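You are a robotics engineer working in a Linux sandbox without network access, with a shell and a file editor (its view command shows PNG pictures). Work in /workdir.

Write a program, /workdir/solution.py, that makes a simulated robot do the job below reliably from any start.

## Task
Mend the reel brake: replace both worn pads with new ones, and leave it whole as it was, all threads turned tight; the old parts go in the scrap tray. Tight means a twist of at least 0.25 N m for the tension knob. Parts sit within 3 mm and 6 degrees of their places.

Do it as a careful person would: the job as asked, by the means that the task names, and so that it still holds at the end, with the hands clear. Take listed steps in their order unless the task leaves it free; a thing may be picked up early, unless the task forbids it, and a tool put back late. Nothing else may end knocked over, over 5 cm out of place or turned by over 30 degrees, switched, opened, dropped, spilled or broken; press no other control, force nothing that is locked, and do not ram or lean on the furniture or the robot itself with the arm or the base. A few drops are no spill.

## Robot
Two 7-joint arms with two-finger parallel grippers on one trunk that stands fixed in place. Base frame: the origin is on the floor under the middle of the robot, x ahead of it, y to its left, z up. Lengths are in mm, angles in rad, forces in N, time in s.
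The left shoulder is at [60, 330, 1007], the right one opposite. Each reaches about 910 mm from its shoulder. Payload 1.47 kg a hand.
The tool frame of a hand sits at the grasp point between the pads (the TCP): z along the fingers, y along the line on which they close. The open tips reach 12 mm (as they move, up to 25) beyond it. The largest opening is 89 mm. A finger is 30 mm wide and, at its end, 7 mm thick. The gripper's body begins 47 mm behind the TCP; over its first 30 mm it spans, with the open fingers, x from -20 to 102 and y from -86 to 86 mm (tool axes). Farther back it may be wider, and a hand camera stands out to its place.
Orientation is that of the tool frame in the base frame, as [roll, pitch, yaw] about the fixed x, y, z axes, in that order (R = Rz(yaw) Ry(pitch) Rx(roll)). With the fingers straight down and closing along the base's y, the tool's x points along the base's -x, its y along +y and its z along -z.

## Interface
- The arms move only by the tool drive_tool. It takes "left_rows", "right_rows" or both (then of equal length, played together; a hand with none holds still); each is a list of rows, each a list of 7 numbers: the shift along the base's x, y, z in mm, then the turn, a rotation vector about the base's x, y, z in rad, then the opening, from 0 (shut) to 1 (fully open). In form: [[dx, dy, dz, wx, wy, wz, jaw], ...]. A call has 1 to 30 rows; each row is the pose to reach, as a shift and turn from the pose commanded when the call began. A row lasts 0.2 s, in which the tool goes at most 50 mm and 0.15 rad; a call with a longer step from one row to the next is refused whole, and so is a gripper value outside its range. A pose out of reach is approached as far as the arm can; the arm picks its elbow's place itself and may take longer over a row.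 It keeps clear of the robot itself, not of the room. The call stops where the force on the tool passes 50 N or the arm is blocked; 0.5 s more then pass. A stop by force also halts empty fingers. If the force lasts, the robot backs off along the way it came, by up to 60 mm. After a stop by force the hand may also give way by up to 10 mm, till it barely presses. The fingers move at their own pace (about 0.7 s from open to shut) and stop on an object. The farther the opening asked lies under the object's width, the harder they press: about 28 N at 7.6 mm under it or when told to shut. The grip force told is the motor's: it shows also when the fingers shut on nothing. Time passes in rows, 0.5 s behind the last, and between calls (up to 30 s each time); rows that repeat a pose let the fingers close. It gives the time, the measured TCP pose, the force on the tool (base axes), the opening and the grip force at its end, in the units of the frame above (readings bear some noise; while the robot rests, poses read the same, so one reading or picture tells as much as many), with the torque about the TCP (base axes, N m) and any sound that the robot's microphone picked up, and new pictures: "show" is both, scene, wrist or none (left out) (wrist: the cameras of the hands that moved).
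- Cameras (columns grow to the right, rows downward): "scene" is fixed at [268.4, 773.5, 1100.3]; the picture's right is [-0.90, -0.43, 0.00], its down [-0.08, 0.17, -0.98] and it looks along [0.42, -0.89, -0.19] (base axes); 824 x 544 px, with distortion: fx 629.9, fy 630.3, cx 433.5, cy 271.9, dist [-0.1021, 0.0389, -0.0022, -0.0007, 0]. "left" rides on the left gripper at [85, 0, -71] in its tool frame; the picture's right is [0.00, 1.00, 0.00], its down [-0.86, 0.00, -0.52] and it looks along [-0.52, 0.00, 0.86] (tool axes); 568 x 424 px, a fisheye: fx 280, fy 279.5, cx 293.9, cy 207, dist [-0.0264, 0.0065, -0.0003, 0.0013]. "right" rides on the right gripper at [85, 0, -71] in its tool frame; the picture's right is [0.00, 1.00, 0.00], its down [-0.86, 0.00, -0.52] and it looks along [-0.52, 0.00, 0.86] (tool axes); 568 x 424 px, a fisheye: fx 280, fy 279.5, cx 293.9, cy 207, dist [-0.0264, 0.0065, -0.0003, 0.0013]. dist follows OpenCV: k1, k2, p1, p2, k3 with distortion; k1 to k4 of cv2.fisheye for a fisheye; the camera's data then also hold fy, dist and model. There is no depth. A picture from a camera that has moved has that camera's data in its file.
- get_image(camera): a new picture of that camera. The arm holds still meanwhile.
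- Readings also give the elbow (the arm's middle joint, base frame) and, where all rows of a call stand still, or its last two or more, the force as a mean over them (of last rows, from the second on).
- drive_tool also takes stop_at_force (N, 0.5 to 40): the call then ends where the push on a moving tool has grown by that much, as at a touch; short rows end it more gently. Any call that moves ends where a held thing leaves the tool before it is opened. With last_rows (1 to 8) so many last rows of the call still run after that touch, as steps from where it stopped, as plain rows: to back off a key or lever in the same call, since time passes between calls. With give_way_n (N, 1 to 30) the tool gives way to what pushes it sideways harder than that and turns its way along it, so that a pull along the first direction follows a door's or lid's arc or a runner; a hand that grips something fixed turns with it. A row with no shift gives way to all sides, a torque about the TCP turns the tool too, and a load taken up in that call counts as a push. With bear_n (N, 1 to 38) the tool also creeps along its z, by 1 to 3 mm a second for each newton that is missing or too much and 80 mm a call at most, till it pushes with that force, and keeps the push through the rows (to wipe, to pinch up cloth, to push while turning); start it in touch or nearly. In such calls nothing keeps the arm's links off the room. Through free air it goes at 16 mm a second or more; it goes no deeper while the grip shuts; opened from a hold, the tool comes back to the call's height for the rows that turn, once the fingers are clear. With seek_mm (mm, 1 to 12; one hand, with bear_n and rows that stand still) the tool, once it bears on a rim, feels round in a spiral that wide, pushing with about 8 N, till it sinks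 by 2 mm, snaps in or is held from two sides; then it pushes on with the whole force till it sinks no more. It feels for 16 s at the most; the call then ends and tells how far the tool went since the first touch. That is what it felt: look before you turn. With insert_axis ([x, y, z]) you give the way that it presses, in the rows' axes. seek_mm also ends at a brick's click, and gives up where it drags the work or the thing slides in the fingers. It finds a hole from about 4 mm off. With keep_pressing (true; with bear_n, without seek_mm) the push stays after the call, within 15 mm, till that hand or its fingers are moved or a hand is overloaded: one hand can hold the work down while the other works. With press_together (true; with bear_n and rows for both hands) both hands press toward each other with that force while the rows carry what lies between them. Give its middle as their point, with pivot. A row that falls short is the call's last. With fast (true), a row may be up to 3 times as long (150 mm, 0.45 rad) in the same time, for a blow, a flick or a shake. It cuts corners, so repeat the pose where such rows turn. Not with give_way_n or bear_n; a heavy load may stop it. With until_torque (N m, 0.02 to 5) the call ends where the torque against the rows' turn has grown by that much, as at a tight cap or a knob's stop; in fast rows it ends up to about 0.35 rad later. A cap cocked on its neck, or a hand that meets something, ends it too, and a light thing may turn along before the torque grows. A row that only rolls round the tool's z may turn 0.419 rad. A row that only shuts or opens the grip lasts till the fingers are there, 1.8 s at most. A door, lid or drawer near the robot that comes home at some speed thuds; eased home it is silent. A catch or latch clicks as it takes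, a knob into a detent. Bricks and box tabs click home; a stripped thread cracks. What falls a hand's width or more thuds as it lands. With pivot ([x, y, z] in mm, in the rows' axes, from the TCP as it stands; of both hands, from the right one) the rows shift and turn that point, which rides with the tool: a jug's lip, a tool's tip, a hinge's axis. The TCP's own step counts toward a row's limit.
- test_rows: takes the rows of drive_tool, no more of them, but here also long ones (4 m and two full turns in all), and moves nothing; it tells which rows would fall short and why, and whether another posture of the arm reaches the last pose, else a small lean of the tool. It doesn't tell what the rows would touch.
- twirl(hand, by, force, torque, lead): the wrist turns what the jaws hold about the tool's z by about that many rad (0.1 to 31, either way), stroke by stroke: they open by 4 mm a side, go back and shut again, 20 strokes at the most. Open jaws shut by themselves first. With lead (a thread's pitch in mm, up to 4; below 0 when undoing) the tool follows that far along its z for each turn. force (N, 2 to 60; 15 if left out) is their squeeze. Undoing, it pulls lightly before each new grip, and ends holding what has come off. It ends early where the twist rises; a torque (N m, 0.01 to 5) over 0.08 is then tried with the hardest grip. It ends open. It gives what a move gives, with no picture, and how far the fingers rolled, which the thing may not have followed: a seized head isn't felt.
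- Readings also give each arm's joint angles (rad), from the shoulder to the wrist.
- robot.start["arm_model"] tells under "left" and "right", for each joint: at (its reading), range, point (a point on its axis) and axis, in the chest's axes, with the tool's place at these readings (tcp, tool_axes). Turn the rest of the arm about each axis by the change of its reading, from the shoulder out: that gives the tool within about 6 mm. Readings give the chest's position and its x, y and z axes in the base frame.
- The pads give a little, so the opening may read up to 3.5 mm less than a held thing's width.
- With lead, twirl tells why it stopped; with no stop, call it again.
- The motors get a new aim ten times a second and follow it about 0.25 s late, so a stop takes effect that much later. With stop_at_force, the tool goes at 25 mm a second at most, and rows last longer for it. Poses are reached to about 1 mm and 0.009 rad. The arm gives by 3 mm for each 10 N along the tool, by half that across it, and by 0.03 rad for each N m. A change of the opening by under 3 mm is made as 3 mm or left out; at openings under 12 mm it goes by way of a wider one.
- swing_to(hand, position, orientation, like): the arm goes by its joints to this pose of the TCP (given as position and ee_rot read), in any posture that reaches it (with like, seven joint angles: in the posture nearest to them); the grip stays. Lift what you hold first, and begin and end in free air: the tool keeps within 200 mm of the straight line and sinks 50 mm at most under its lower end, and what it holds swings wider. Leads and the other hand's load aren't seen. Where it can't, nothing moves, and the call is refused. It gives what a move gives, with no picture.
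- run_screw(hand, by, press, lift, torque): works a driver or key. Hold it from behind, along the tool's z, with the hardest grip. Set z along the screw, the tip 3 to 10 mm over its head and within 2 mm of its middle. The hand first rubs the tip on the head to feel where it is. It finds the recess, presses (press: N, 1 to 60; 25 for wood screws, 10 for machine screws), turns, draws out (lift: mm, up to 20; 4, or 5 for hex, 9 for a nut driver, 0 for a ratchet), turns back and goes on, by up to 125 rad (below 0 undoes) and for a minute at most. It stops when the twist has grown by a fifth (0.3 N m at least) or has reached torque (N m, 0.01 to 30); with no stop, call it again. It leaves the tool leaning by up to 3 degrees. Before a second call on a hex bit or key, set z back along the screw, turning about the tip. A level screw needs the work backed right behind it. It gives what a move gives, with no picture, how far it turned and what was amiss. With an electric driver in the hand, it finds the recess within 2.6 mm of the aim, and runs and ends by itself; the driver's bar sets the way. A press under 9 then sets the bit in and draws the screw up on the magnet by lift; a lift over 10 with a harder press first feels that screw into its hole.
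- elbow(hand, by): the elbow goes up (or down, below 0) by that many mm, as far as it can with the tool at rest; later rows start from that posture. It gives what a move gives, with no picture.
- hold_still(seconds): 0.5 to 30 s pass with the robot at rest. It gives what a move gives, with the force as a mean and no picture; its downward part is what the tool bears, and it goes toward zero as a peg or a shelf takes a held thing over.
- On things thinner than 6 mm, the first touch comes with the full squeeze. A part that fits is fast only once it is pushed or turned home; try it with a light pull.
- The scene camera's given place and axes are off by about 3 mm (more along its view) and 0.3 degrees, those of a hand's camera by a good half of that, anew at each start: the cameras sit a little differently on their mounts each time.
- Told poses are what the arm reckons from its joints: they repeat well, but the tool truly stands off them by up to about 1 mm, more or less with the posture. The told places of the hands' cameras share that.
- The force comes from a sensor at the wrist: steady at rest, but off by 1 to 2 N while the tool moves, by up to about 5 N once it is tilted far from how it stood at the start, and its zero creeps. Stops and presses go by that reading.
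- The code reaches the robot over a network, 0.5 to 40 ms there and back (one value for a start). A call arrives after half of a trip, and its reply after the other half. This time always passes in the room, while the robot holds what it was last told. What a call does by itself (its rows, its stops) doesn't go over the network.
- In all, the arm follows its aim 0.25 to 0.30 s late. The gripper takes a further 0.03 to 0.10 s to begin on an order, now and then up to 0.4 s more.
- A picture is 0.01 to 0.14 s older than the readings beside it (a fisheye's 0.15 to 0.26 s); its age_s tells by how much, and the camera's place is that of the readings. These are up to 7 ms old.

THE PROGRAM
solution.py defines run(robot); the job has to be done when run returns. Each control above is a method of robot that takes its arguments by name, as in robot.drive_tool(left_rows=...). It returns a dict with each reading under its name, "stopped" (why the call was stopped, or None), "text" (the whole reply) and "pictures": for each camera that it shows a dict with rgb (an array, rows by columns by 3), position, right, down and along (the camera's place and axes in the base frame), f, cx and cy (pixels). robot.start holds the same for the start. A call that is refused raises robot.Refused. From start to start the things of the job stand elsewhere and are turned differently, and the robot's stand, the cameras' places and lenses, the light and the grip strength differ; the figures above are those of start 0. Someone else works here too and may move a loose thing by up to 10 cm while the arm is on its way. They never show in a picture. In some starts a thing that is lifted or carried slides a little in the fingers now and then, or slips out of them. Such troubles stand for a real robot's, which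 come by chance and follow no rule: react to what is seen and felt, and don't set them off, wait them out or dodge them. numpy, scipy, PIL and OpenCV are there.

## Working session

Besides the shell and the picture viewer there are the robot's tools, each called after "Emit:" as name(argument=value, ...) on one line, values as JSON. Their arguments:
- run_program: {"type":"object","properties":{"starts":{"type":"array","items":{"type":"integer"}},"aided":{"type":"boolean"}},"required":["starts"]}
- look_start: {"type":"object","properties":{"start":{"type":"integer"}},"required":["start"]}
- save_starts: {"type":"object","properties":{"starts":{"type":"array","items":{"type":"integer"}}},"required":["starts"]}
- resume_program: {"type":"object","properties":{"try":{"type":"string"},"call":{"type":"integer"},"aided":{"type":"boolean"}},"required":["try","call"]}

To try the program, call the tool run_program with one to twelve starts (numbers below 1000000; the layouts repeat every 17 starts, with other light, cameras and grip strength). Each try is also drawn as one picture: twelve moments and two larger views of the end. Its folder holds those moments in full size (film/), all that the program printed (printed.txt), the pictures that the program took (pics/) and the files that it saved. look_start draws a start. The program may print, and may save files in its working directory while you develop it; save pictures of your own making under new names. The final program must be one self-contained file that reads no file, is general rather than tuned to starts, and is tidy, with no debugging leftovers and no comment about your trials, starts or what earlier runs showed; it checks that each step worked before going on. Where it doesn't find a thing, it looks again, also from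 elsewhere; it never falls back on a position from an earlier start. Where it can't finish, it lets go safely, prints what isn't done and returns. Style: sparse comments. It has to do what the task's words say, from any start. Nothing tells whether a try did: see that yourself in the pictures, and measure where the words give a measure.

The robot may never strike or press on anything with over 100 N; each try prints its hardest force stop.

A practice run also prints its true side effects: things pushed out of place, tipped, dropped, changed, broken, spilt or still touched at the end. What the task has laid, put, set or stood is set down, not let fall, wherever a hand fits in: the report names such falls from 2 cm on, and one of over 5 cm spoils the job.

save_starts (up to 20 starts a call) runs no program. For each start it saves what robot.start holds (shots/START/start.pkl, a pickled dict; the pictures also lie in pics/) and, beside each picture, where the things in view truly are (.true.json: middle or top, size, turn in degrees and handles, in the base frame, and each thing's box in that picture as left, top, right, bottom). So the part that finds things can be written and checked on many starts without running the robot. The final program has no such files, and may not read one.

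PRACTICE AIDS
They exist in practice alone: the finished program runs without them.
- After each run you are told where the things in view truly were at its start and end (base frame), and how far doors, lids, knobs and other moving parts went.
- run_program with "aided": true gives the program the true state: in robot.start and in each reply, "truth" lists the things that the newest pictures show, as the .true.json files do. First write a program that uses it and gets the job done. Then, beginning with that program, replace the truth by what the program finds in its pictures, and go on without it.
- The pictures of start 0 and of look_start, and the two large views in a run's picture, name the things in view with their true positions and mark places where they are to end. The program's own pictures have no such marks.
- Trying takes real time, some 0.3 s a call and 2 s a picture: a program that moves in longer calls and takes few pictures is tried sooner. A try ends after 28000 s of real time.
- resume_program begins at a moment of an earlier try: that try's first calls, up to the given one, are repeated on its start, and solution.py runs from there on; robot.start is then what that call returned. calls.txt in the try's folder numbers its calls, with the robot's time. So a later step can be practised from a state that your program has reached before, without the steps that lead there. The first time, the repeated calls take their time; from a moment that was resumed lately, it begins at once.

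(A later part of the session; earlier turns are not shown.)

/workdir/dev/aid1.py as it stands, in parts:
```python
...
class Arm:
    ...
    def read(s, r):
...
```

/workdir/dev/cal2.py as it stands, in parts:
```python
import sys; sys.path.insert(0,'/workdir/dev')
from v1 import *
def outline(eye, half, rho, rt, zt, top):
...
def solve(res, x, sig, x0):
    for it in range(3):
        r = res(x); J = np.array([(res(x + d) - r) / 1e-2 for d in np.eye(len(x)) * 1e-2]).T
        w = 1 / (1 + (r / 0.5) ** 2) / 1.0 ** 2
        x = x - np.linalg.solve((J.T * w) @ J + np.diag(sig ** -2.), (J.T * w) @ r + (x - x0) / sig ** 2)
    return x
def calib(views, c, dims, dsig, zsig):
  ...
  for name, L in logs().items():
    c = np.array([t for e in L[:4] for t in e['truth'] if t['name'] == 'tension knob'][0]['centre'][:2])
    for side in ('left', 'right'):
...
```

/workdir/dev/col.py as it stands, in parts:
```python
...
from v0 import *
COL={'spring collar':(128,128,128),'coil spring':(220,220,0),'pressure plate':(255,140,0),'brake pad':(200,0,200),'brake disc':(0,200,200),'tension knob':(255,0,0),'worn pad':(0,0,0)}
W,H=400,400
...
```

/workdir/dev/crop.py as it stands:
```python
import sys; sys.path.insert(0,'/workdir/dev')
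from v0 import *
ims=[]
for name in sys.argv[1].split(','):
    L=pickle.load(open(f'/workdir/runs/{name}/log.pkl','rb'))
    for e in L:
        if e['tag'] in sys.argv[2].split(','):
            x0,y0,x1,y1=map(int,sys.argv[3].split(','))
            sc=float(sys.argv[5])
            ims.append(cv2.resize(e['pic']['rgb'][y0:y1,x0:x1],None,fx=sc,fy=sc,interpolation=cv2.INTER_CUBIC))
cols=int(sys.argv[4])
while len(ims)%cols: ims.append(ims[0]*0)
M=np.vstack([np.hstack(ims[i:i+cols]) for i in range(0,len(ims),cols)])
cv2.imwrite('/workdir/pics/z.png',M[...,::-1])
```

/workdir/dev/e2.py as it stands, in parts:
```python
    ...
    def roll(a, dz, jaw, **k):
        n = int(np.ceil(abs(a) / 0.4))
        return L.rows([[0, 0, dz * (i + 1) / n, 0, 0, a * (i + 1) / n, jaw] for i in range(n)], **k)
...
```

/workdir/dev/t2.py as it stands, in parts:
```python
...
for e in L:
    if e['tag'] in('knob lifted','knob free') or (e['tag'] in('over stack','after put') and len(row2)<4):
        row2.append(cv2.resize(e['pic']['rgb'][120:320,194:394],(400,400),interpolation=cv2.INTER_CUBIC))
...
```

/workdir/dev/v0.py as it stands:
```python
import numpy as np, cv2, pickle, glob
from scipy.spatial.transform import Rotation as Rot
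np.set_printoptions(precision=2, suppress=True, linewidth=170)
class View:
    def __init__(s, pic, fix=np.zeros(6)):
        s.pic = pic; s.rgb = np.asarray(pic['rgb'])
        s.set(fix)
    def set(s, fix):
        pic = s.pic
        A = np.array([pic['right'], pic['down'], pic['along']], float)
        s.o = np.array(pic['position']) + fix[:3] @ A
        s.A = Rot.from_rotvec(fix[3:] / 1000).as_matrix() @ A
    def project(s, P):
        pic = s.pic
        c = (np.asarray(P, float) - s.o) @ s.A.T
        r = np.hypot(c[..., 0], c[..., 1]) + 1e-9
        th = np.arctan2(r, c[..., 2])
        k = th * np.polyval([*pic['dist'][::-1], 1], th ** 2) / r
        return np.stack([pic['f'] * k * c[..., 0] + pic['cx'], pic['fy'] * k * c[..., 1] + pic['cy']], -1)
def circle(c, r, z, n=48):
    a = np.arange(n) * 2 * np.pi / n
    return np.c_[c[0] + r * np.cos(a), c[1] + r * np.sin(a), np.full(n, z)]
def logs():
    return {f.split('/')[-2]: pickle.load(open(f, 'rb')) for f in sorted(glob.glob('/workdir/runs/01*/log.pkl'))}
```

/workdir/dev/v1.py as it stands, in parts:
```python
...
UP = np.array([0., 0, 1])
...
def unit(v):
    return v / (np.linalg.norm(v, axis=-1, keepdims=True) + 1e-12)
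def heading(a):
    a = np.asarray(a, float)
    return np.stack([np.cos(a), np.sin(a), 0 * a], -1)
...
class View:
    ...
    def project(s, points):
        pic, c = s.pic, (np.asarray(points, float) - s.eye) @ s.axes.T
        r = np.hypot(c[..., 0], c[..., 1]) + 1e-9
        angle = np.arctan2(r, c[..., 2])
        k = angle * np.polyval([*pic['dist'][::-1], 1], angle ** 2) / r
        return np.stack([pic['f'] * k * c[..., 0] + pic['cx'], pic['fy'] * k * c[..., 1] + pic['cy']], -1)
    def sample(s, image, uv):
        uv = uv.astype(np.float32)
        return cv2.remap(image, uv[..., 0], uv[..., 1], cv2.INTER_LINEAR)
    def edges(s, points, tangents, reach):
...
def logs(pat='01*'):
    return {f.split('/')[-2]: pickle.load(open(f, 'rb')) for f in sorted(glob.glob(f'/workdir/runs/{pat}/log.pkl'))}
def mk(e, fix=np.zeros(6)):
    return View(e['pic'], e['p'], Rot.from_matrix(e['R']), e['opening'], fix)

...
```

View /workdir/pics/z.png

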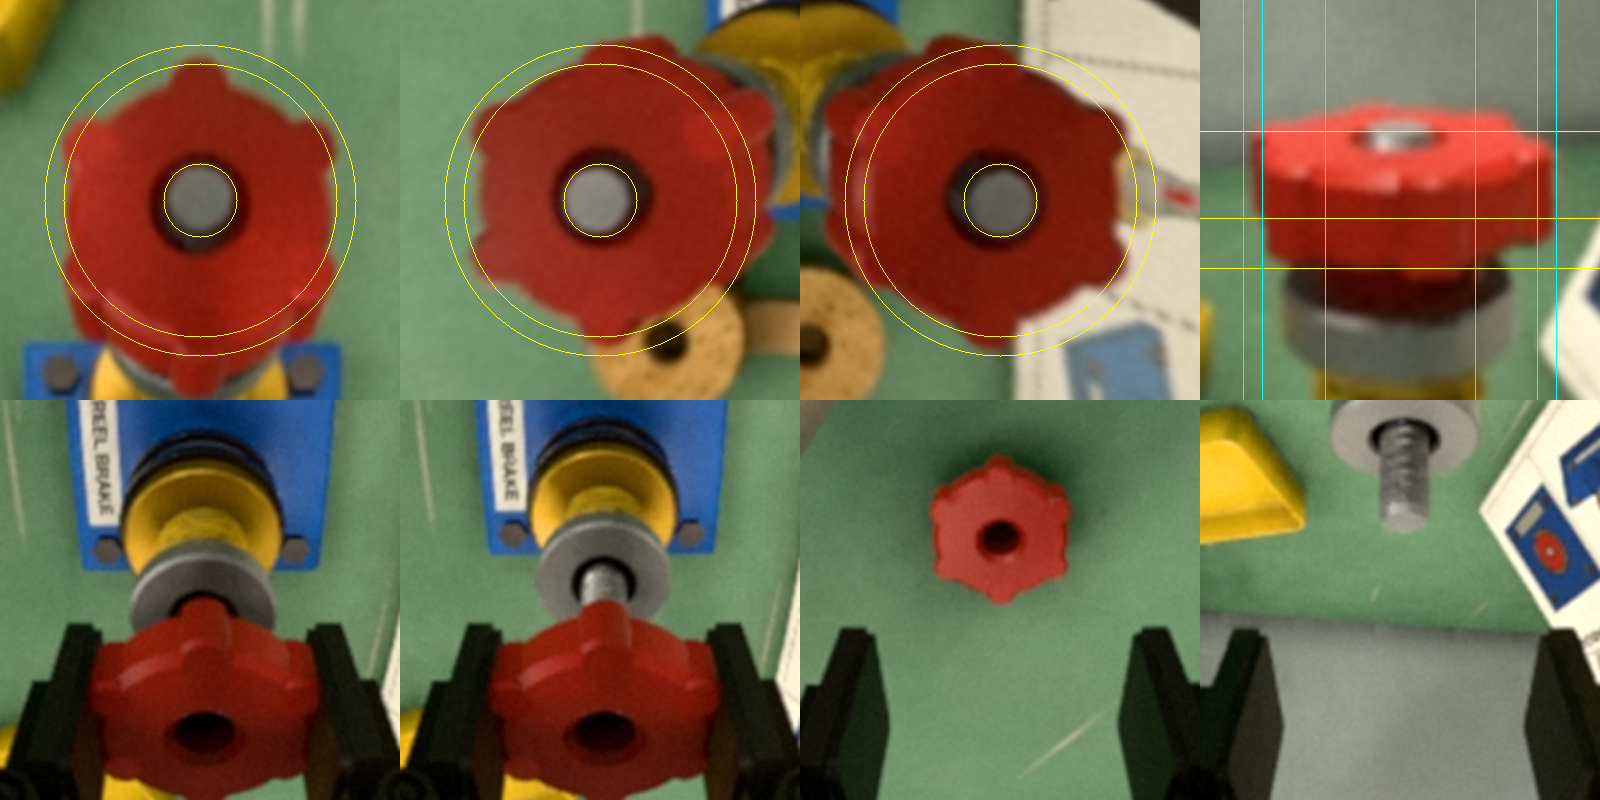

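```bash
cd /workdir && cat > dev/v2.py <<'E'
import sys; sys.path.insert(0,'/workdir/dev')
from v1 import *
from collections import namedtuple
Kind = namedtuple('Kind', 'width height hole bevel colour')
KINDS = {'spring collar': Kind(38, 9, 9.3, .3, 'steel'), 'coil spring': Kind(28, 32, 0, .6, 'yellow'), 'pressure plate': Kind(50, 10, 9.3, .3, 'yellow'),
 'worn pad': Kind(56, 6, 9.0, .2, 'dark'), 'brake pad': Kind(56, 6, 9.0, .2, 'cork'), 'brake disc': Kind(50, 14, 9.3, .3, 'steel'), 'tension knob': Kind(44, 22, 8, .7, 'red')}
def part_outline(k, pose, eye):
    turn = Rot.from_rotvec([*pose[3:5], 0]) * Rot.from_rotvec(UP * pose[5])
    e = turn.inv().apply(eye - pose[:3])
    a = np.arange(72) * np.pi / 36
    r, ends = np.full(72, k.width / 2), np.array([k.height / 2, -k.height / 2])
    if k.colour == 'red':
        d = (a + np.pi / 6) % (np.pi / 3) - np.pi / 6
        r = np.maximum(r, 21 * np.cos(d) + np.sqrt(np.maximum(16 - (21 * np.sin(d)) ** 2, 0)))
        ends[1] = -3
    rim = (r - k.bevel)[:, None] * heading(a)
    along = unit(np.roll(rim, -1, 0) - np.roll(rim, 1, 0))
    facing = (np.cross(along, UP) * (e - rim)).sum(1) > 0
    P, T, seen = [], [], []
    for z, s in zip(ends, (1, -1)):
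        cap = s * (e[2] - z) > 0
        plain = k.colour != 'red' and k.hole > 0
        P += [rim + UP * (z - s * k.bevel), k.hole * heading(a[::3]) + UP * z]
        T += [along, heading(a[::3] + np.pi / 2)]
        seen += [facing | cap if plain else facing ^ cap, np.full(24, cap and k.hole > 0)]
    d = np.hypot(*e[:2])
    z = np.arange(ends[1] + 1.5, ends[0] - 1, 1.)[:, None] * UP
    for s in (1, -1):
        P.append(k.width / 2 * heading(np.arctan2(e[1], e[0]) + s * np.arccos(min(1, k.width / 2 / d))) + z)
        T.append(0 * z + UP); seen.append(np.full(len(z), d > k.width and k.colour != 'red'))
    return turn.apply(np.concatenate(P)) + pose[:3], turn.apply(np.concatenate(T)), np.concatenate(seen)
def fit(views, outline, x, sigma, reaches=(8, 4, 2, 2)):
    x = prior = np.array(x, float); sigma = np.array(sigma, float)
    for reach in reaches:
        found = []
        for i, v in enumerate(views):
            P, T, seen = outline(x, i)
            uv, n, w = v.edges(P, T, reach)
            found.append((uv[seen], n[seen], seen, w[seen]))
        weight = np.concatenate([f[3] for f in found])
        def misfit(x):
            return np.concatenate([((views[i].project(outline(x, i)[0][seen]) - uv) * n).sum(1) for i, (uv, n, seen, _) in enumerate(found)])
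        r = misfit(x)
        J = np.array([(misfit(x + d) - r) * 100 for d in np.diag(sigma / 100)]).T
        step = np.zeros(len(x))
        for _ in range(5):
            w = weight / (reach ** 2 / 4 + 4 * (r + J @ step) ** 2)
            step = -np.linalg.solve((J.T * w) @ J + np.eye(len(x)), (J.T * w) @ r + (x - prior) / sigma)
        x = x + step * sigma
    return x, np.sum(weight * (abs(r + J @ step) < 1)) / max(len(r), 1)
def draw(v, P, seen, box, sc):
    x0, y0, x1, y1 = box
    im = cv2.resize(v.rgb[y0:y1, x0:x1], None, fx=sc, fy=sc, interpolation=cv2.INTER_CUBIC)
    for u in v.project(P[seen]): cv2.circle(im, tuple(((u - [x0, y0] + .5) * sc - .5).round().astype(int)), 1, (0, 255, 255), -1)
    return im
def sheet(ims, cols):
    ims = list(ims)
    while len(ims) % cols: ims.append(ims[0] * 0)
    cv2.imwrite('/workdir/pics/z.png', np.vstack([np.hstack(ims[i:i + cols]) for i in range(0, len(ims), cols)])[..., ::-1])
E
cat > dev/t3.py <<'E'
import sys; sys.path.insert(0,'/workdir/dev')
from v2 import *
import cal2, time
rng=np.random.default_rng(0)
ims=[]; RES={}
for name, L in logs().items():
    c = np.array([t for e in L[:4] for t in e['truth'] if t['name'] == 'tension knob'][0]['centre'][:2])
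    views = [mk(e) for e in L if e['side'] == 'left' and e['tag'] in ('calib', 'over knob')]
    if len(views)<6: continue
    x, m, n = cal2.calib(views, c + [1, -1], np.array([59.65,2.3,4.85,157.6,11.9]), [.1,.1,.1,.2,.1], .2)
    fix=x[:6]; print(name, fix, x[6:8]-c)
    for i,e in enumerate(L):
        if e['tag']!='before pick' or e['side']!='left' or i+4>=len(L) or L[i+2]['tag']!='gripped' or L[i+2]['opening']<20: continue
        t=min([t for t in e['truth'] if t['name'] in KINDS],key=lambda t:np.linalg.norm(np.array(t['centre'][:2])-e['p'][:2]))
        k=KINDS[t['name']]; v=mk(e,fix)
        true=np.r_[t['centre'][:2],t['foot_top_z'][0]+k.height/2]
        x0=np.r_[true+[*rng.normal(0,1.5,2),0],0,0,np.radians(t['yaw'])]
        t0=time.time()
        p,q=fit([v],lambda x,i:part_outline(k,x,v.eye),x0,[10,10,.2,1e-3,1e-3,.2])
        dt=time.time()-t0
        yaw=np.arctan2(-e['R'][1,0],-e['R'][0,0]); F=Rot.from_rotvec(UP*yaw).inv()
        g=L[i+2]; Rg=Rot.from_matrix(g['R']); inhand=Rg.inv().apply(p[:3]-g['p'])
        out=[]
        for h in (L[i+3],L[i+4]):
            vh=mk(h,fix); Rh=vh.R; yh=np.arctan2(-h['R'][1,0],-h['R'][0,0]); Fh=Rot.from_rotvec(UP*yh)
            exp=Rh.apply(inhand)+h['p']
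            def pose(x): return np.r_[exp+Fh.apply(x[:3]),Fh.apply([x[3],x[4],0])[:2],yh+x[5]]
            x,qh=fit([vh],lambda x,i:part_outline(k,pose(x),vh.eye),np.zeros(6),[3,3,3,.02,.05,.05])
            out+=[x[:3],(x[3:5]*57.3).round(1),round(qh,2)]
            if name[-2:] in('t0',): ims.append(draw(vh,*part_outline(k,pose(x),vh.eye)[::2],(194,190,394,330),2))
        if name[-2:] in('t0',): u=v.project(true).astype(int); ims.append(draw(v,*part_outline(k,p,v.eye)[::2],(u[0]-100,max(0,u[1]-70),u[0]+100,max(0,u[1]-70)+140),2))
        print('  %-15s'%t['name'],F.apply(p[:3]-true)[:2],round(q,2),'|',*out)
        RES.setdefault(t['name'],[]).append(np.r_[F.apply(p[:3]-true)[:2],out[0],out[3]])
for k,r in RES.items(): print('%-15s'%k,np.mean(r,0),np.std(r,0))
print(dt)
sheet(ims,3)
E
python3 dev/t3.py
```

```text
010_start5 [ 2.12  0.91 -2.94  0.51 -2.82 -0.17] [-0.45  0.58]
  brake pad       [-0.77  0.45] 0.73 | [ 0.89 -0.91 -0.68] [-0.1 -0.1] 0.68 [ 0.86 -0.65 -0.7 ] [ 0.2 -0.1] 0.73
  brake disc      [-1.02  0.4 ] 0.5 | [ 1.34 -0.32 -0.92] [-0.3  0.2] 0.63 [ 1.31 -0.02 -0.61] [0.2 0.7] 0.64
  brake pad       [-1.44 -0.23] 0.69 | [ 1.52 -0.42 -0.79] [-0.7  0.2] 0.68 [ 1.41 -0.07 -0.47] [-0.4 -0.1] 0.7
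  pressure plate  [-1.92  0.66] 0.55 | [ 2.16 -0.86 -0.49] [ 0.2 -0. ] 0.68 [ 1.48 -0.88 -0.78] [0.2 0.4] 0.65
  coil spring     [0.61 0.5 ] 0.64 | [ 4.52 -0.21 -0.76] [-0.9  1.7] 0.48 [ 3.59 -0.31 -0.74] [-0.5  2. ] 0.45
  spring collar   [-2.57  0.62] 0.52 | [ 3.63 -1.49 -1.05] [-0.2 -0.6] 0.6 [ 2.41 -1.35 -0.88] [-0.1  0.3] 0.49
  tension knob    [-0.91 -0.89] 0.74 | [ 0.48  0.06 -1.19] [-0.2  0.9] 0.52 [ 0.35  0.12 -1.04] [-0.2  1.1] 0.55
011_start0 [-0.37 -0.95  0.42  1.18 -0.81 -1.61] [-1.1  -0.43]
  brake pad       [-0.69 -1.54] 0.68 | [ 1.15  1.   -0.57] [-0.  0.] 0.71 [ 1.62  0.77 -0.46] [ 0.2 -0.1] 0.77
  brake disc      [-1.57 -0.88] 0.44 | [ 2.67  0.65 -0.49] [-0.1 -0.1] 0.63 [ 2.16  1.04 -0.4 ] [-0.1 -0.2] 0.57
  brake pad       [-0.56  0.08] 0.75 | [ 3.65 -0.17  0.07] [ 0.6 -0.3] 0.62 [ 3.21 -0.12 -0.16] [ 0.9 -0.3] 0.68
  pressure plate  [-1.65 -0.78] 0.54 | [ 3.38  0.81 -0.24] [0.2 0.6] 0.68 [ 2.86  0.82 -0.36] [-0.1  0.2] 0.67
  coil spring     [ 1.49 -1.08] 0.67 | [ 1.82 -0.02 -0.03] [0.9 1.8] 0.25 [ 1.97  0.23 -0.27] [0.8 0.9] 0.24
  spring collar   [-1.32 -1.23] 0.46 | [ 2.92  1.7  -0.88] [ 0.8 -0.8] 0.6 [ 2.37  2.32 -0.45] [ 0.9 -0. ] 0.55
  tension knob    [-0.6  -0.45] 0.6 | [ 1.69  1.34 -0.9 ] [-0.1  0.9] 0.46 [ 1.54  1.24 -1.02] [0.1 1.2] 0.52
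011_start10 [-0.6   1.53  0.37  1.02 -1.48 -0.25] [0.65 0.35]
  brake pad       [-1.25  0.39] 0.72 | [ 1.4   0.28 -0.21] [ 0.2 -0.5] 0.7 [ 0.75  0.3  -0.22] [ 0.3 -0.2] 0.68
  brake disc      [-1.39  0.44] 0.33 | [ 1.37  0.29 -0.11] [-0.5 -0.5] 0.57 [ 0.92  0.14 -0.25] [0.3 0.3] 0.56
  brake pad       [-1.53 -0.53] 0.69 | [2.37 1.09 0.32] [-0.  -0.3] 0.62 [2.32 1.17 0.21] [ 0.4 -0.1] 0.67
  pressure plate  [-0.56  0.16] 0.51 | [ 1.37  0.98 -0.74] [0.1 0.1] 0.64 [ 0.49  0.65 -0.32] [0.1 0.7] 0.71
011_start2 [ 0.16  0.45  0.58  1.54 -0.69  0.81] [ 0.16 -0.24]
  brake pad       [0.07 0.18] 0.66 | [ 1.45 -0.55 -0.75] [-0.4  0.1] 0.68 [ 1.36 -0.82 -0.81] [-0.4  0.1] 0.68
  brake disc      [-1.72  1.02] 0.41 | [ 3.02 -1.51 -0.97] [0.2 0.1] 0.63 [ 2.81 -1.72 -0.55] [0.4 0.8] 0.61
  brake pad       [0.37 0.93] 0.73 | [ 1.34 -0.87 -0.88] [-0.3 -0. ] 0.75 [ 1.62 -0.69 -1.19] [-0.3  0.1] 0.82
  pressure plate  [-1.27  0.67] 0.51 | [ 1.81 -0.77 -0.81] [0.1 0.8] 0.73 [ 1.98 -0.44 -0.61] [-0.1  0.6] 0.71
  coil spring     [ 0.95 -0.67] 0.58 | [ 1.42  0.22 -0.39] [0.1 2.7] 0.33 [ 3.61  0.09 -1.25] [0.3 3.1] 0.35
  spring collar   [-0.87  0.06] 0.49 | [ 2.44 -0.11 -0.85] [ 0.5 -0.7] 0.48 [ 2.32 -0.26 -1.03] [0.1 0.6] 0.49
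  tension knob    [-1.13 -0.52] 0.7 | [ 1.7   0.39 -0.84] [-0.   1.6] 0.5 [ 2.43  0.24 -1.61] [0.  1.4] 0.46
011_start4 [ 0.48 -1.09 -2.07 -0.89 -1.5   1.31] [-0.01  0.2 ]
  brake pad       [-0.4   0.25] 0.83 | [ 1.58 -0.21 -0.48] [ 0.1 -0.5] 0.75 [ 0.87 -0.34 -0.63] [ 0.3 -0.1] 0.72
  brake disc      [-0.4   0.59] 0.48 | [ 1.87 -0.25 -0.57] [0.1 0.6] 0.64 [ 1.57 -0.19 -0.59] [-0.1  0.3] 0.59
  brake pad       [-0.32 -0.13] 0.73 | [ 1.38  0.53 -0.27] [ 0.2 -0.4] 0.72 [ 1.07  0.39 -0.4 ] [ 0.3 -0.6] 0.66
  pressure plate  [-0.53  0.35] 0.52 | [ 1.64 -0.27 -0.47] [0.2 0.3] 0.73 [ 1.09 -0.24 -0.47] [-0.1  0.3] 0.7
011_start8 [-0.01 -0.26  2.32  1.33 -0.99  0.83] [-1.72  0.14]
  brake pad       [ 0.33 -1.04] 0.73 | [0.98 1.62 0.86] [0.2 0.1] 0.76 [0.93 1.73 0.98] [0.5 0.6] 0.8
  brake disc      [-0.54 -0.16] 0.67 | [2.42 0.61 0.38] [-0.   0.8] 0.69 [1.85 1.45 0.56] [0.6 1. ] 0.8
brake pad       [-0.56 -0.11  1.61  0.13 -0.31  1.46  0.15 -0.35] [0.63 0.67 0.74 0.81 0.51 0.71 0.78 0.55]
brake disc      [-1.11  0.23  2.12 -0.09 -0.45  1.77  0.12 -0.31] [0.5  0.6  0.64 0.74 0.47 0.61 1.01 0.41]
pressure plate  [-1.18  0.21  2.07 -0.02 -0.55  1.58 -0.02 -0.51] [0.56 0.53 0.7  0.78 0.21 0.81 0.65 0.17]
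coil spring     [ 1.02 -0.41  2.59 -0.   -0.39  3.06  0.   -0.75] [0.36 0.67 1.38 0.18 0.3  0.77 0.23 0.4 ]
spring collar   [-1.59 -0.18  3.    0.04 -0.93  2.37  0.24 -0.79] [0.72 0.78 0.49 1.31 0.09 0.04 1.54 0.25]
tension knob    [-0.88 -0.62  1.29  0.6  -0.98  1.44  0.53 -1.22] [0.22 0.19 0.57 0.54 0.15 0.85 0.5  0.27]
0.010206937789916992
```

View /workdir/pics/z.png

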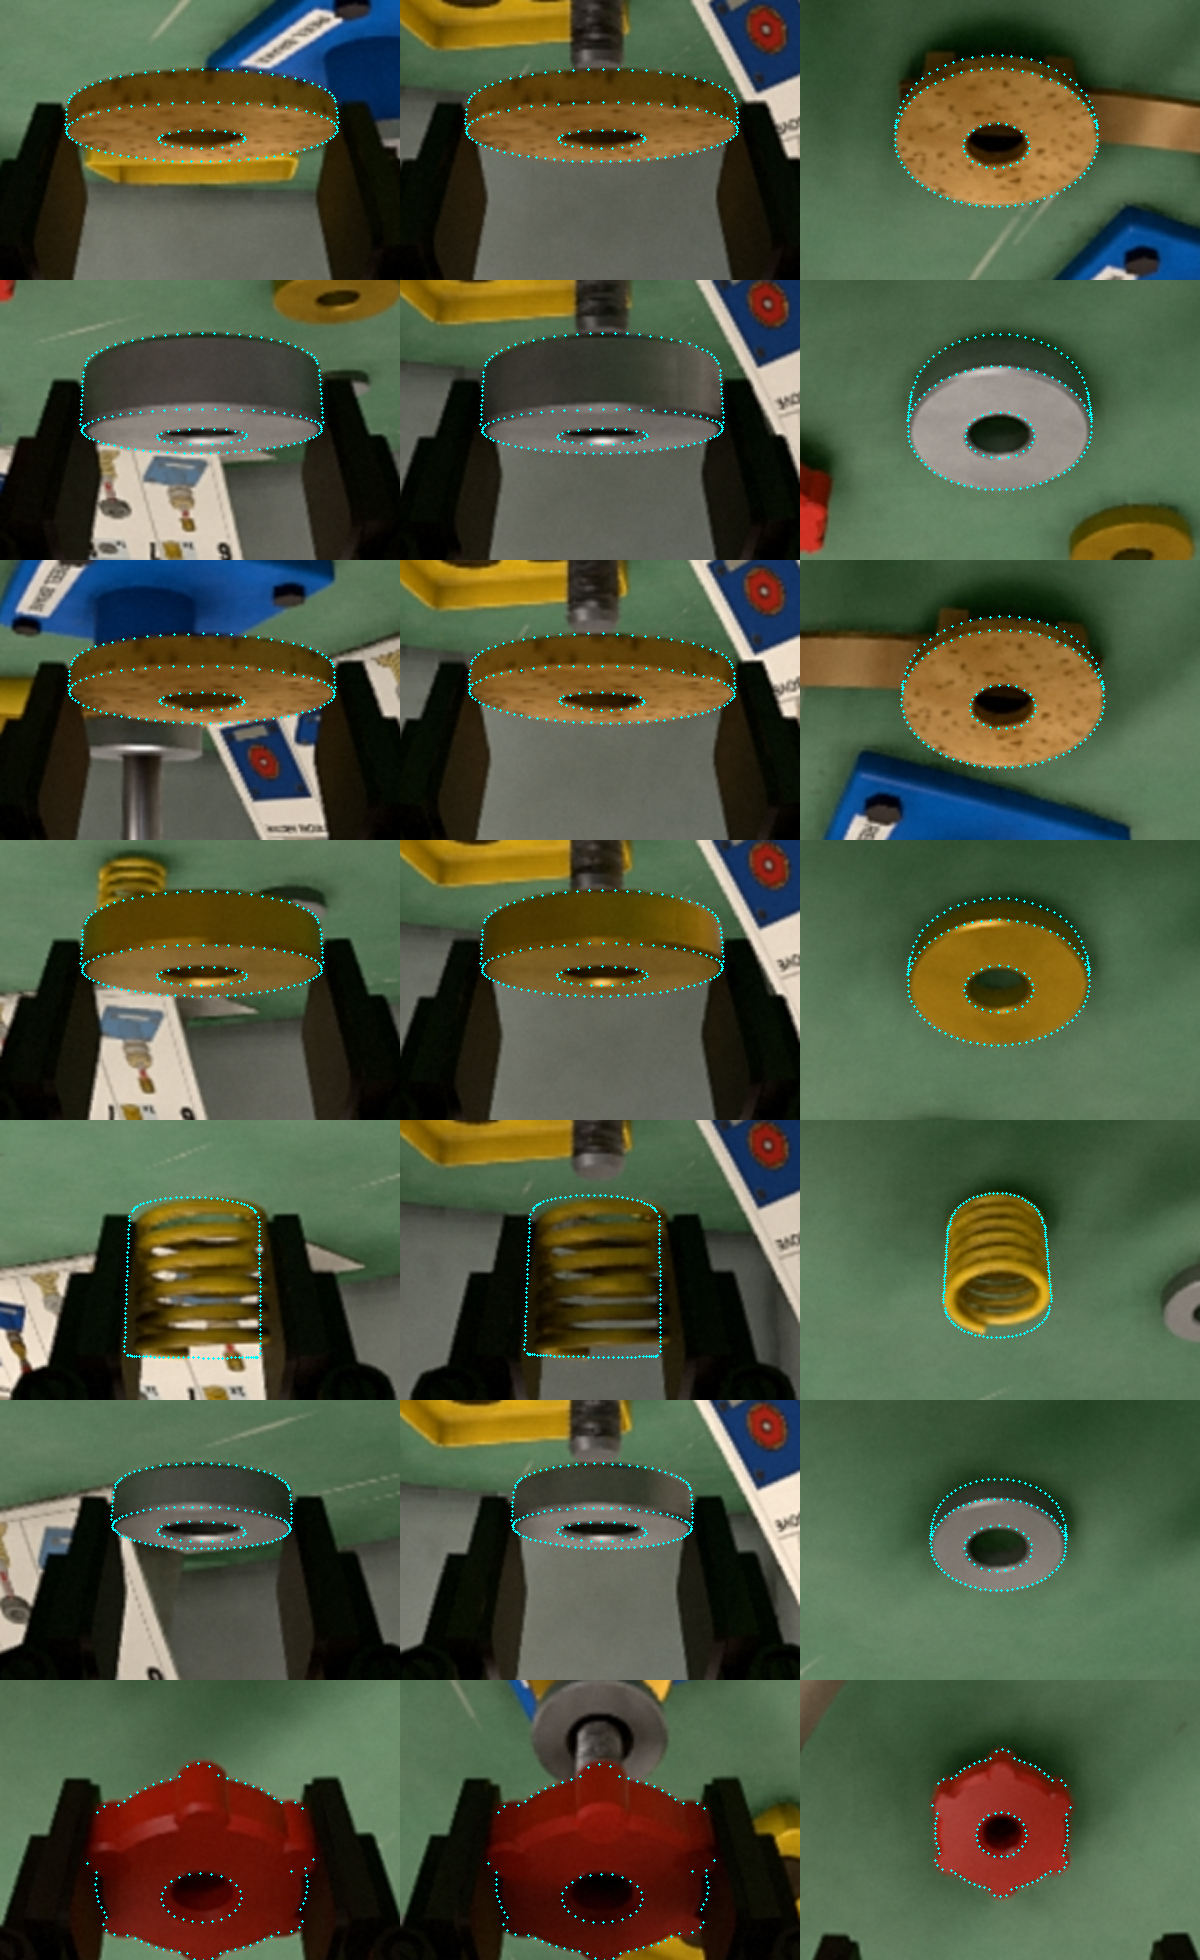

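```bash
cd /workdir && python3 - <<'E'
import re,glob,numpy as np
for f in sorted(glob.glob('runs/01*/printed.txt')):
    last=None
    for l in open(f):
        m=re.match(r'\s+held (.*?) (spring collar|coil spring|pressure plate|worn pad|brake pad|brake disc|tension knob) \(array\(\[(.*?)\]\), \[.*?\], (\d+)\) ([\d.]+)',l)
        if not m: continue
        tag,name,v,tilt,o=m.groups(); v=np.array([float(x) for x in v.split(',')])
        if tag in('around',): last=None; continue
        if tag in('gripped','knob lifted'): last=(name,v); continue
        if last and last[0]==name and float(o)>20 and (np.abs(v-last[1]).max()>1.4 or (int(tilt)>1 and name!='worn pad')): print(f[5:16],tag,name,(v-last[1]).round(1),tilt,o)
E
python3 dev/crop.py 011_start2 "before pick" 244,50,344,150 4 4
```

```text
010_start5/ over spot spring collar [2.1 0.2 1.2] 3 36.7
010_start5/ tight tension knob [  0.3  -1.2 -22.2] 0 43.6
011_start0/ tight tension knob [-0.6 -0.6  2.2] 0 44.0
011_start13 over spindle brake disc [ 0.9 -0.1  0.4] 2 48.5
011_start13 tight tension knob [ 0.2 -0.   2.1] 0 44.4
```

View /workdir/pics/z.png

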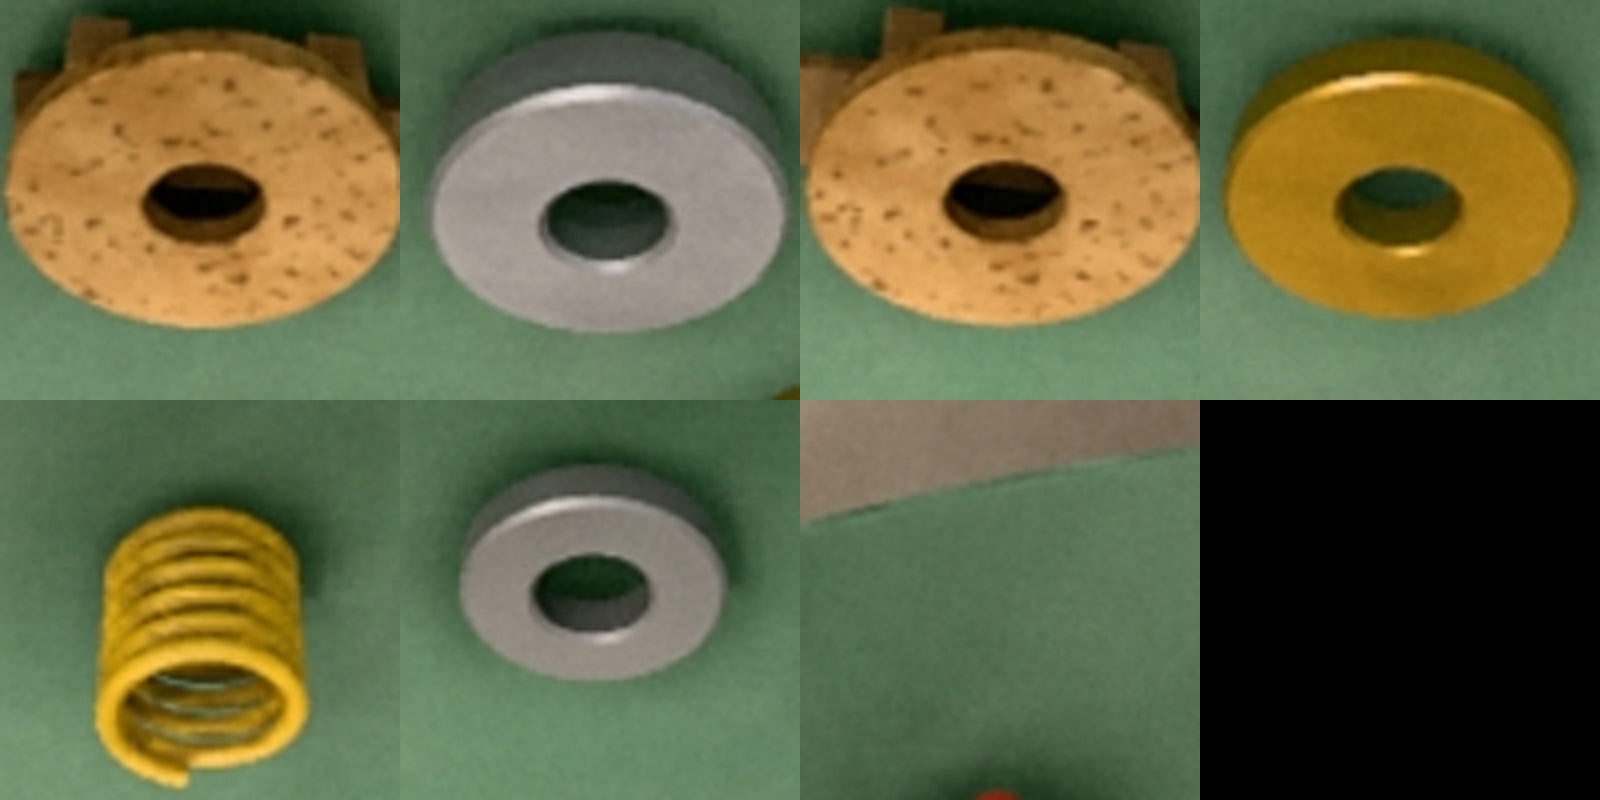

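```bash
cd /workdir && python3 - <<'E'
s=open('dev/v2.py').read()
a=s.index('KINDS = '); b=s.index('def fit(')
new='''KINDS = {'spring collar': Kind(38, 9, 8.8, 1.3, 'steel'), 'coil spring': Kind(28, 32, 0, 2.5, 'yellow'), 'pressure plate': Kind(50, 10, 8.8, 1.3, 'yellow'),
 'worn pad': Kind(56, 6, 8.8, .4, 'dark'), 'brake pad': Kind(56, 6, 8.8, .4, 'cork'), 'brake disc': Kind(50, 14, 8.8, 1.3, 'steel'), 'tension knob': Kind(44, 22, 8, 1.5, 'red')}
def rounded(core, along, out, side, radius, eye):
    """The visible line on an edge that is rounded between the faces out and side, and which of them face the eye."""
    ray = eye - core
    wall, cap = (out * ray).sum(1) > 0, side * ray[:, 2] > 0
    n = unit(np.cross(along, ray))
    n *= np.sign((n * (out + side * UP)).sum(1))[:, None]
    return core + radius * np.where((wall & cap)[:, None], out, n), wall, cap
def part_outline(k, pose, eye):
    turn = Rot.from_rotvec([*pose[3:5], 0]) * Rot.from_rotvec(UP * pose[5])
    e = turn.inv().apply(eye - pose[:3])
    a = np.arange(72) * np.pi / 36
    r, ends = np.full(72, k.width / 2), [k.height / 2, -k.height / 2]
    knob = k.colour == 'red'
    if knob:
        d = (a + np.pi / 6) % (np.pi / 3) - np.pi / 6
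        r = np.maximum(r, 21 * np.cos(d) + np.sqrt(np.maximum(16 - (21 * np.sin(d)) ** 2, 0)))
        ends[1] = -3
    rim = (r - k.bevel)[:, None] * heading(a)
    along = unit(np.roll(rim, -1, 0) - np.roll(rim, 1, 0))
    P, T, seen = [], [], []
    for z, side in zip(ends, (1, -1)):
        p, wall, cap = rounded(rim + UP * (z - side * k.bevel), along, np.cross(along, UP), side, k.bevel, e)
        P.append(p), T.append(along), seen.append(wall | cap if k.hole and not knob else wall ^ cap)
        if k.hole:
            b, out = k.bevel * (not knob), heading(a[::3])
            p, wall, cap = rounded((k.hole + b) * out + UP * (z - side * b), along[::3] * 0 + np.cross(UP, out), -out, side, b, e)
            P.append(p), T.append(np.cross(UP, out)), seen.append(cap)
    d = np.hypot(*e[:2])
    z = np.arange(ends[1] + 1.5, ends[0] - 1, 1.)[:, None] * UP
    for s in (1, -1):
        P.append(k.width / 2 * heading(np.arctan2(e[1], e[0]) + s * np.arccos(min(1, k.width / 2 / d))) + z)
        T.append(0 * z + UP); seen.append(np.full(len(z), d > k.width and not knob))
    return turn.apply(np.concatenate(P)) + pose[:3], turn.apply(np.concatenate(T)), np.concatenate(seen)
'''
s=s[:a]+new+s[b:]
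# finite differences must not straddle the switch between silhouette and crease
s=s.replace("J = np.array([(misfit(x + d) - r) * 100 for d in np.diag(sigma / 100)]).T","J = np.array([(misfit(x + d) - r) * 1e5 for d in np.diag(sigma / 1e5)]).T")
open('dev/v2.py','w').write(s)
E
python3 dev/t3.py | tail -22
```

```text
  brake pad       [ 0.35 -0.06] 0.59 | [ 1.72 -0.27 -0.94] [-0.4  0.3] 0.81 [ 1.9  -0.5  -1.07] [-0.4  0.3] 0.75
  brake disc      [-0.52  0.85] 0.47 | [ 1.97 -1.33 -1.02] [0.2 0.2] 0.75 [ 1.59 -1.59 -0.69] [0.3 0.1] 0.69
  brake pad       [0.67 1.05] 0.75 | [ 1.58 -1.02 -1.  ] [-0.5  0.2] 0.86 [ 1.85 -0.71 -1.3 ] [-0.3  0.4] 0.79
  pressure plate  [-0.21  0.49] 0.64 | [ 0.74 -0.56 -0.97] [0.2 0.6] 0.74 [ 1.06 -0.27 -0.77] [-0.1  0.4] 0.74
  coil spring     [ 0.74 -0.62] 0.65 | [ 3.56  0.34 -1.1 ] [-0.2  4. ] 0.39 [ 4.09  0.12 -1.43] [0.5 4.3] 0.34
  spring collar   [0.24 0.02] 0.7 | [ 0.97 -0.09 -0.67] [0.1 0.4] 0.65 [ 0.93 -0.22 -0.79] [0.1 0.8] 0.66
  tension knob    [-0.59 -0.6 ] 0.57 | [ 3.13  0.51 -2.85] [0.  1.1] 0.45 [ 3.38  0.67 -2.89] [0.3 1. ] 0.51
011_start4 [ 0.48 -1.09 -2.07 -0.89 -1.5   1.31] [-0.01  0.2 ]
  brake pad       [-0.1   0.31] 0.84 | [ 1.89 -0.28 -0.63] [ 0.1 -0.3] 0.79 [ 1.03 -0.39 -0.72] [0.3 0.2] 0.81
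  brake disc      [0.82 0.57] 0.73 | [ 0.48 -0.21 -0.62] [ 0.1 -0.1] 0.7 [ 0.22 -0.2  -0.49] [ 0.3 -0. ] 0.68
  brake pad       [-0.11 -0.12] 0.79 | [ 1.55  0.52 -0.31] [ 0.1 -0. ] 0.69 [ 1.37  0.38 -0.5 ] [ 0.3 -0.4] 0.76
  pressure plate  [0.37 0.44] 0.82 | [ 0.44 -0.33 -0.33] [0.2 0.1] 0.8 [-0.05 -0.35 -0.31] [0.2 0.4] 0.72
011_start8 [-0.01 -0.26  2.32  1.33 -0.99  0.83] [-1.72  0.14]
  brake pad       [ 0.59 -1.05] 0.8 | [1.03 1.58 0.89] [0.2 0.4] 0.82 [1.3  1.65 0.92] [0.5 0.7] 0.83
  brake disc      [ 0.05 -0.04] 0.88 | [0.24 0.11 0.66] [-0.1  2. ] 0.57 [-1.84  0.66  1.16] [0.3 2.6] 0.6
brake pad       [-0.29 -0.08  1.8   0.1  -0.43  1.71  0.15 -0.49] [0.63 0.66 0.65 0.78 0.58 0.71 0.69 0.58]
brake disc      [-0.04  0.15  0.77 -0.05 -0.42  0.19  0.08 -0.23] [0.44 0.6  0.62 0.71 0.58 1.05 0.87 0.64]
pressure plate  [-0.19  0.2   0.96  0.   -0.55  0.45 -0.02 -0.46] [0.54 0.49 0.79 0.69 0.25 0.92 0.59 0.22]
coil spring     [ 0.81 -0.39  3.48  0.   -0.88  3.71 -0.08 -0.99] [0.36 0.67 0.71 0.28 0.16 0.28 0.37 0.32]
spring collar   [-0.52 -0.21  1.16  0.08 -0.62  0.83  0.27 -0.56] [0.74 0.68 0.25 1.25 0.04 0.13 1.45 0.21]
tension knob    [-0.39 -0.58  2.24  0.53 -2.38  2.4   0.52 -2.56] [0.19 0.25 0.91 0.43 0.35 0.95 0.31 0.24]
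0.01872539520263672
```

```bash
cd /workdir && cat > dev/t4.py <<'E'
import sys; sys.path.insert(0,'/workdir/dev')
from v2 import *
import cal2
RES={}
for name, L in logs().items():
    c = np.array([t for e in L[:4] for t in e['truth'] if t['name'] == 'tension knob'][0]['centre'][:2])
    views = [mk(e) for e in L if e['side'] == 'left' and e['tag'] in ('calib', 'over knob')]
    if len(views)<6: continue
    x, m, n = cal2.calib(views, c + [1, -1], np.array([59.65,2.3,4.85,157.6,11.9]), [.1,.1,.1,.2,.1], .2)
    fix=x[:6]
    for i,g in enumerate(L):
        if g['tag']!='gripped' or g['side']!='left' or g['opening']<20 or i+2>=len(L) or L[i+2]['opening']<20: continue
        T=[t for t in g['truth'] if t['name'] in KINDS]
        aim=g['p']+g['R']@[8,0,18]
        t=min(T,key=lambda t:np.linalg.norm(t['centre']-aim)+abs(KINDS[t['name']].width-g['opening']))
        k=KINDS[t['name']]; nm=t['name']
        true=np.r_[t['centre'][:2],t['foot_top_z'][0]+k.height/2]
        inhand=g['R'].T@(true-g['p']); inhand[1]=0
        out=[]
        for h in (g,L[i+1],L[i+2]):
            vh=mk(h,fix); Rh=vh.R; yh=np.arctan2(-h['R'][1,0],-h['R'][0,0]); Fh=Rot.from_rotvec(UP*yh)
            exp=Rh.apply(inhand)+h['p']
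            def pose(x): return np.r_[exp+Fh.apply(x[:3]),Fh.apply([x[3],x[4],0])[:2],yh+x[5]]
            x,qh=fit([vh],lambda x,i:part_outline(k,pose(x),vh.eye),np.zeros(6),[3,.7,3,.005,.05,.02],(6,3,2,2))
            out.append(np.r_[x[:3],x[4]*57.3,qh])
        out=np.array(out)
        RES.setdefault((nm,L[i+1]['tag']),[]).append(out)
        if name=='010_start5' and nm=='spring collar' or name=='011_start13': print(name,nm,out)
for k,r in sorted(RES.items()):
    r=np.array(r); print(k,len(r)); print('   abs last  mean',r[:,2].mean(0),'sd',r[:,2].std(0)); d=r[:,2]-r[:,0]; print('   last-first mean',d.mean(0),'sd',d.std(0))
E
python3 dev/t4.py
```

```text
010_start5 spring collar [[ 0.15 -0.07 -0.91  0.36  0.59]
 [-0.47  0.06 -0.47  0.34  0.64]
 [-0.73 -0.02 -1.32 -0.75  0.34]]
010_start5 spring collar [[ 0.67 -0.19 -1.12  0.67  0.79]
 [ 0.29 -0.18 -0.79  0.35  0.76]
 [-0.64 -0.03 -0.77  0.51  0.68]]
('brake disc', 'lifted') 5
   abs last  mean [ 0.71  0.28 -0.76  0.14  0.73] sd [0.72 0.29 0.36 0.17 0.03]
   last-first mean [ 0.35  0.23 -0.1  -0.61  0.16] sd [0.35 0.11 0.35 0.4  0.04]
('brake disc', 'raised') 5
   abs last  mean [ 0.53  0.13 -0.64  0.12  0.7 ] sd [0.54 0.19 0.2  0.13 0.04]
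   last-first mean [-0.29  0.04  0.06 -0.43  0.03] sd [0.36 0.22 0.16 0.47 0.05]
('brake pad', 'raised') 11
   abs last  mean [ 1.21  0.05 -0.72  0.16  0.77] sd [0.55 0.26 0.55 0.3  0.06]
   last-first mean [-0.27 -0.01  0.05  0.27  0.04] sd [0.46 0.29 0.22 0.36 0.05]
('coil spring', 'lifted') 6
   abs last  mean [ 3.21  0.19 -0.5   2.74  0.35] sd [1.05 0.33 0.54 1.9  0.07]
   last-first mean [ 2.07  0.13 -1.16  2.25  0.07] sd [1.09 0.21 1.33 3.04 0.05]
('coil spring', 'raised') 3
   abs last  mean [ 3.45  0.23 -0.56  3.37  0.35] sd [0.29 0.11 0.5  0.75 0.09]
   last-first mean [-0.21  0.   -0.07 -0.46 -0.05] sd [0.7  0.07 0.42 0.55 0.02]
('pressure plate', 'lifted') 6
   abs last  mean [ 0.44  0.16 -0.42  0.63  0.7 ] sd [0.37 0.23 0.29 0.85 0.09]
   last-first mean [ 0.44 -0.01 -0.11 -0.13  0.03] sd [0.45 0.21 0.17 0.82 0.09]
('pressure plate', 'raised') 5
   abs last  mean [ 0.42  0.15 -0.63  0.56  0.79] sd [0.61 0.24 0.18 0.19 0.04]
   last-first mean [ 0.07  0.04 -0.1   0.14 -0.02] sd [0.31 0.31 0.1  0.24 0.03]
('spring collar', 'lifted') 5
   abs last  mean [ 0.4  -0.   -0.75  0.06  0.63] sd [0.6  0.21 0.41 0.43 0.15]
   last-first mean [-0.34 -0.04 -0.23 -0.46 -0.  ] sd [0.36 0.25 0.25 0.38 0.14]
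('spring collar', 'raised') 3
   abs last  mean [ 0.39 -0.03 -0.7   0.57  0.69] sd [0.77 0.33 0.24 0.16 0.03]
   last-first mean [-0.61  0.09  0.06 -0.08 -0.1 ] sd [0.54 0.3  0.21 0.06 0.08]
('tension knob', 'raised') 3
   abs last  mean [ 1.83 -0.   -2.19  0.71  0.51] sd [0.62 0.03 0.25 0.36 0.03]
   last-first mean [ 0.41  0.08 -0.08 -0.63  0.  ] sd [0.22 0.18 0.24 0.33 0.04]
('worn pad', 'raised') 1
   abs last  mean [ 0.52 -0.04  0.03  1.32  0.28] sd [0. 0. 0. 0. 0.]
   last-first mean [ 0.29 -0.19  0.18  0.56  0.2 ] sd [0. 0. 0. 0. 0.]
```

```bash
cd /workdir && cat > dev/t5.py <<'E'
import sys; sys.path.insert(0,'/workdir/dev')
from v2 import *
L=logs('011_start10')['011_start10']
fix=np.array([-0.69,1.58,0.15,0.64,-1.85,-0.43])
ims=[]
ys=np.arange(0,90,.25); zs=np.arange(30,-60,-.25)
Y,Z=np.meshgrid(ys,zs)
pick=[L[10]]+[min([e for e in L if e['side']=='left' and e['tag'] in('over stack','over knob','after put','lifted')],key=lambda e:abs(e['opening']-o)) for o in (66,46,28)]
for e in pick:
    v=mk(e,fix)
    P=np.dstack([Y*0+15,-Y,Z])@e['R'].T+e['p']
    im=(255*(v.sample(v.rgb,v.project(P))/255.)**.5).astype(np.uint8)
    for y in range(0,90,10): cv2.line(im,(y*4,0),(y*4,360),(255,255,0),1)
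    for z in range(30,-60,-10): cv2.line(im,(0,(30-z)*4),(360,(30-z)*4),(0,255,255) if z else (255,0,0),1)
    cv2.putText(im,str(e['opening']),(280,30),0,.7,(255,0,0),2)
    ims.append(im)
X,Y=np.meshgrid(np.arange(1100,150,-2.),np.arange(900,-650,-2.),indexing='ij')
row=[]
for s in (8,0):
    st=pickle.load(open(f'/workdir/shots/{s}/start.pkl','rb'))
    v=View(st['pictures']['left'],None,None,89)
    im=v.sample(v.rgb,v.project(np.dstack([X,Y,X*0+740])))
    for x in range(200,1100,100): cv2.line(im,(0,(1100-x)//2),(775,(1100-x)//2),(255,255,255),1)
    for y in range(-600,900,100): cv2.line(im,((900-y)//2,0),((900-y)//2,475),(255,255,255) if y else (255,0,0),1)
    row.append(im[:,:720])
cv2.imwrite('/workdir/pics/z.png',np.vstack([np.hstack(ims),np.hstack(row)])[...,::-1])
E
python3 dev/t5.py
```

```text
(no output)
```

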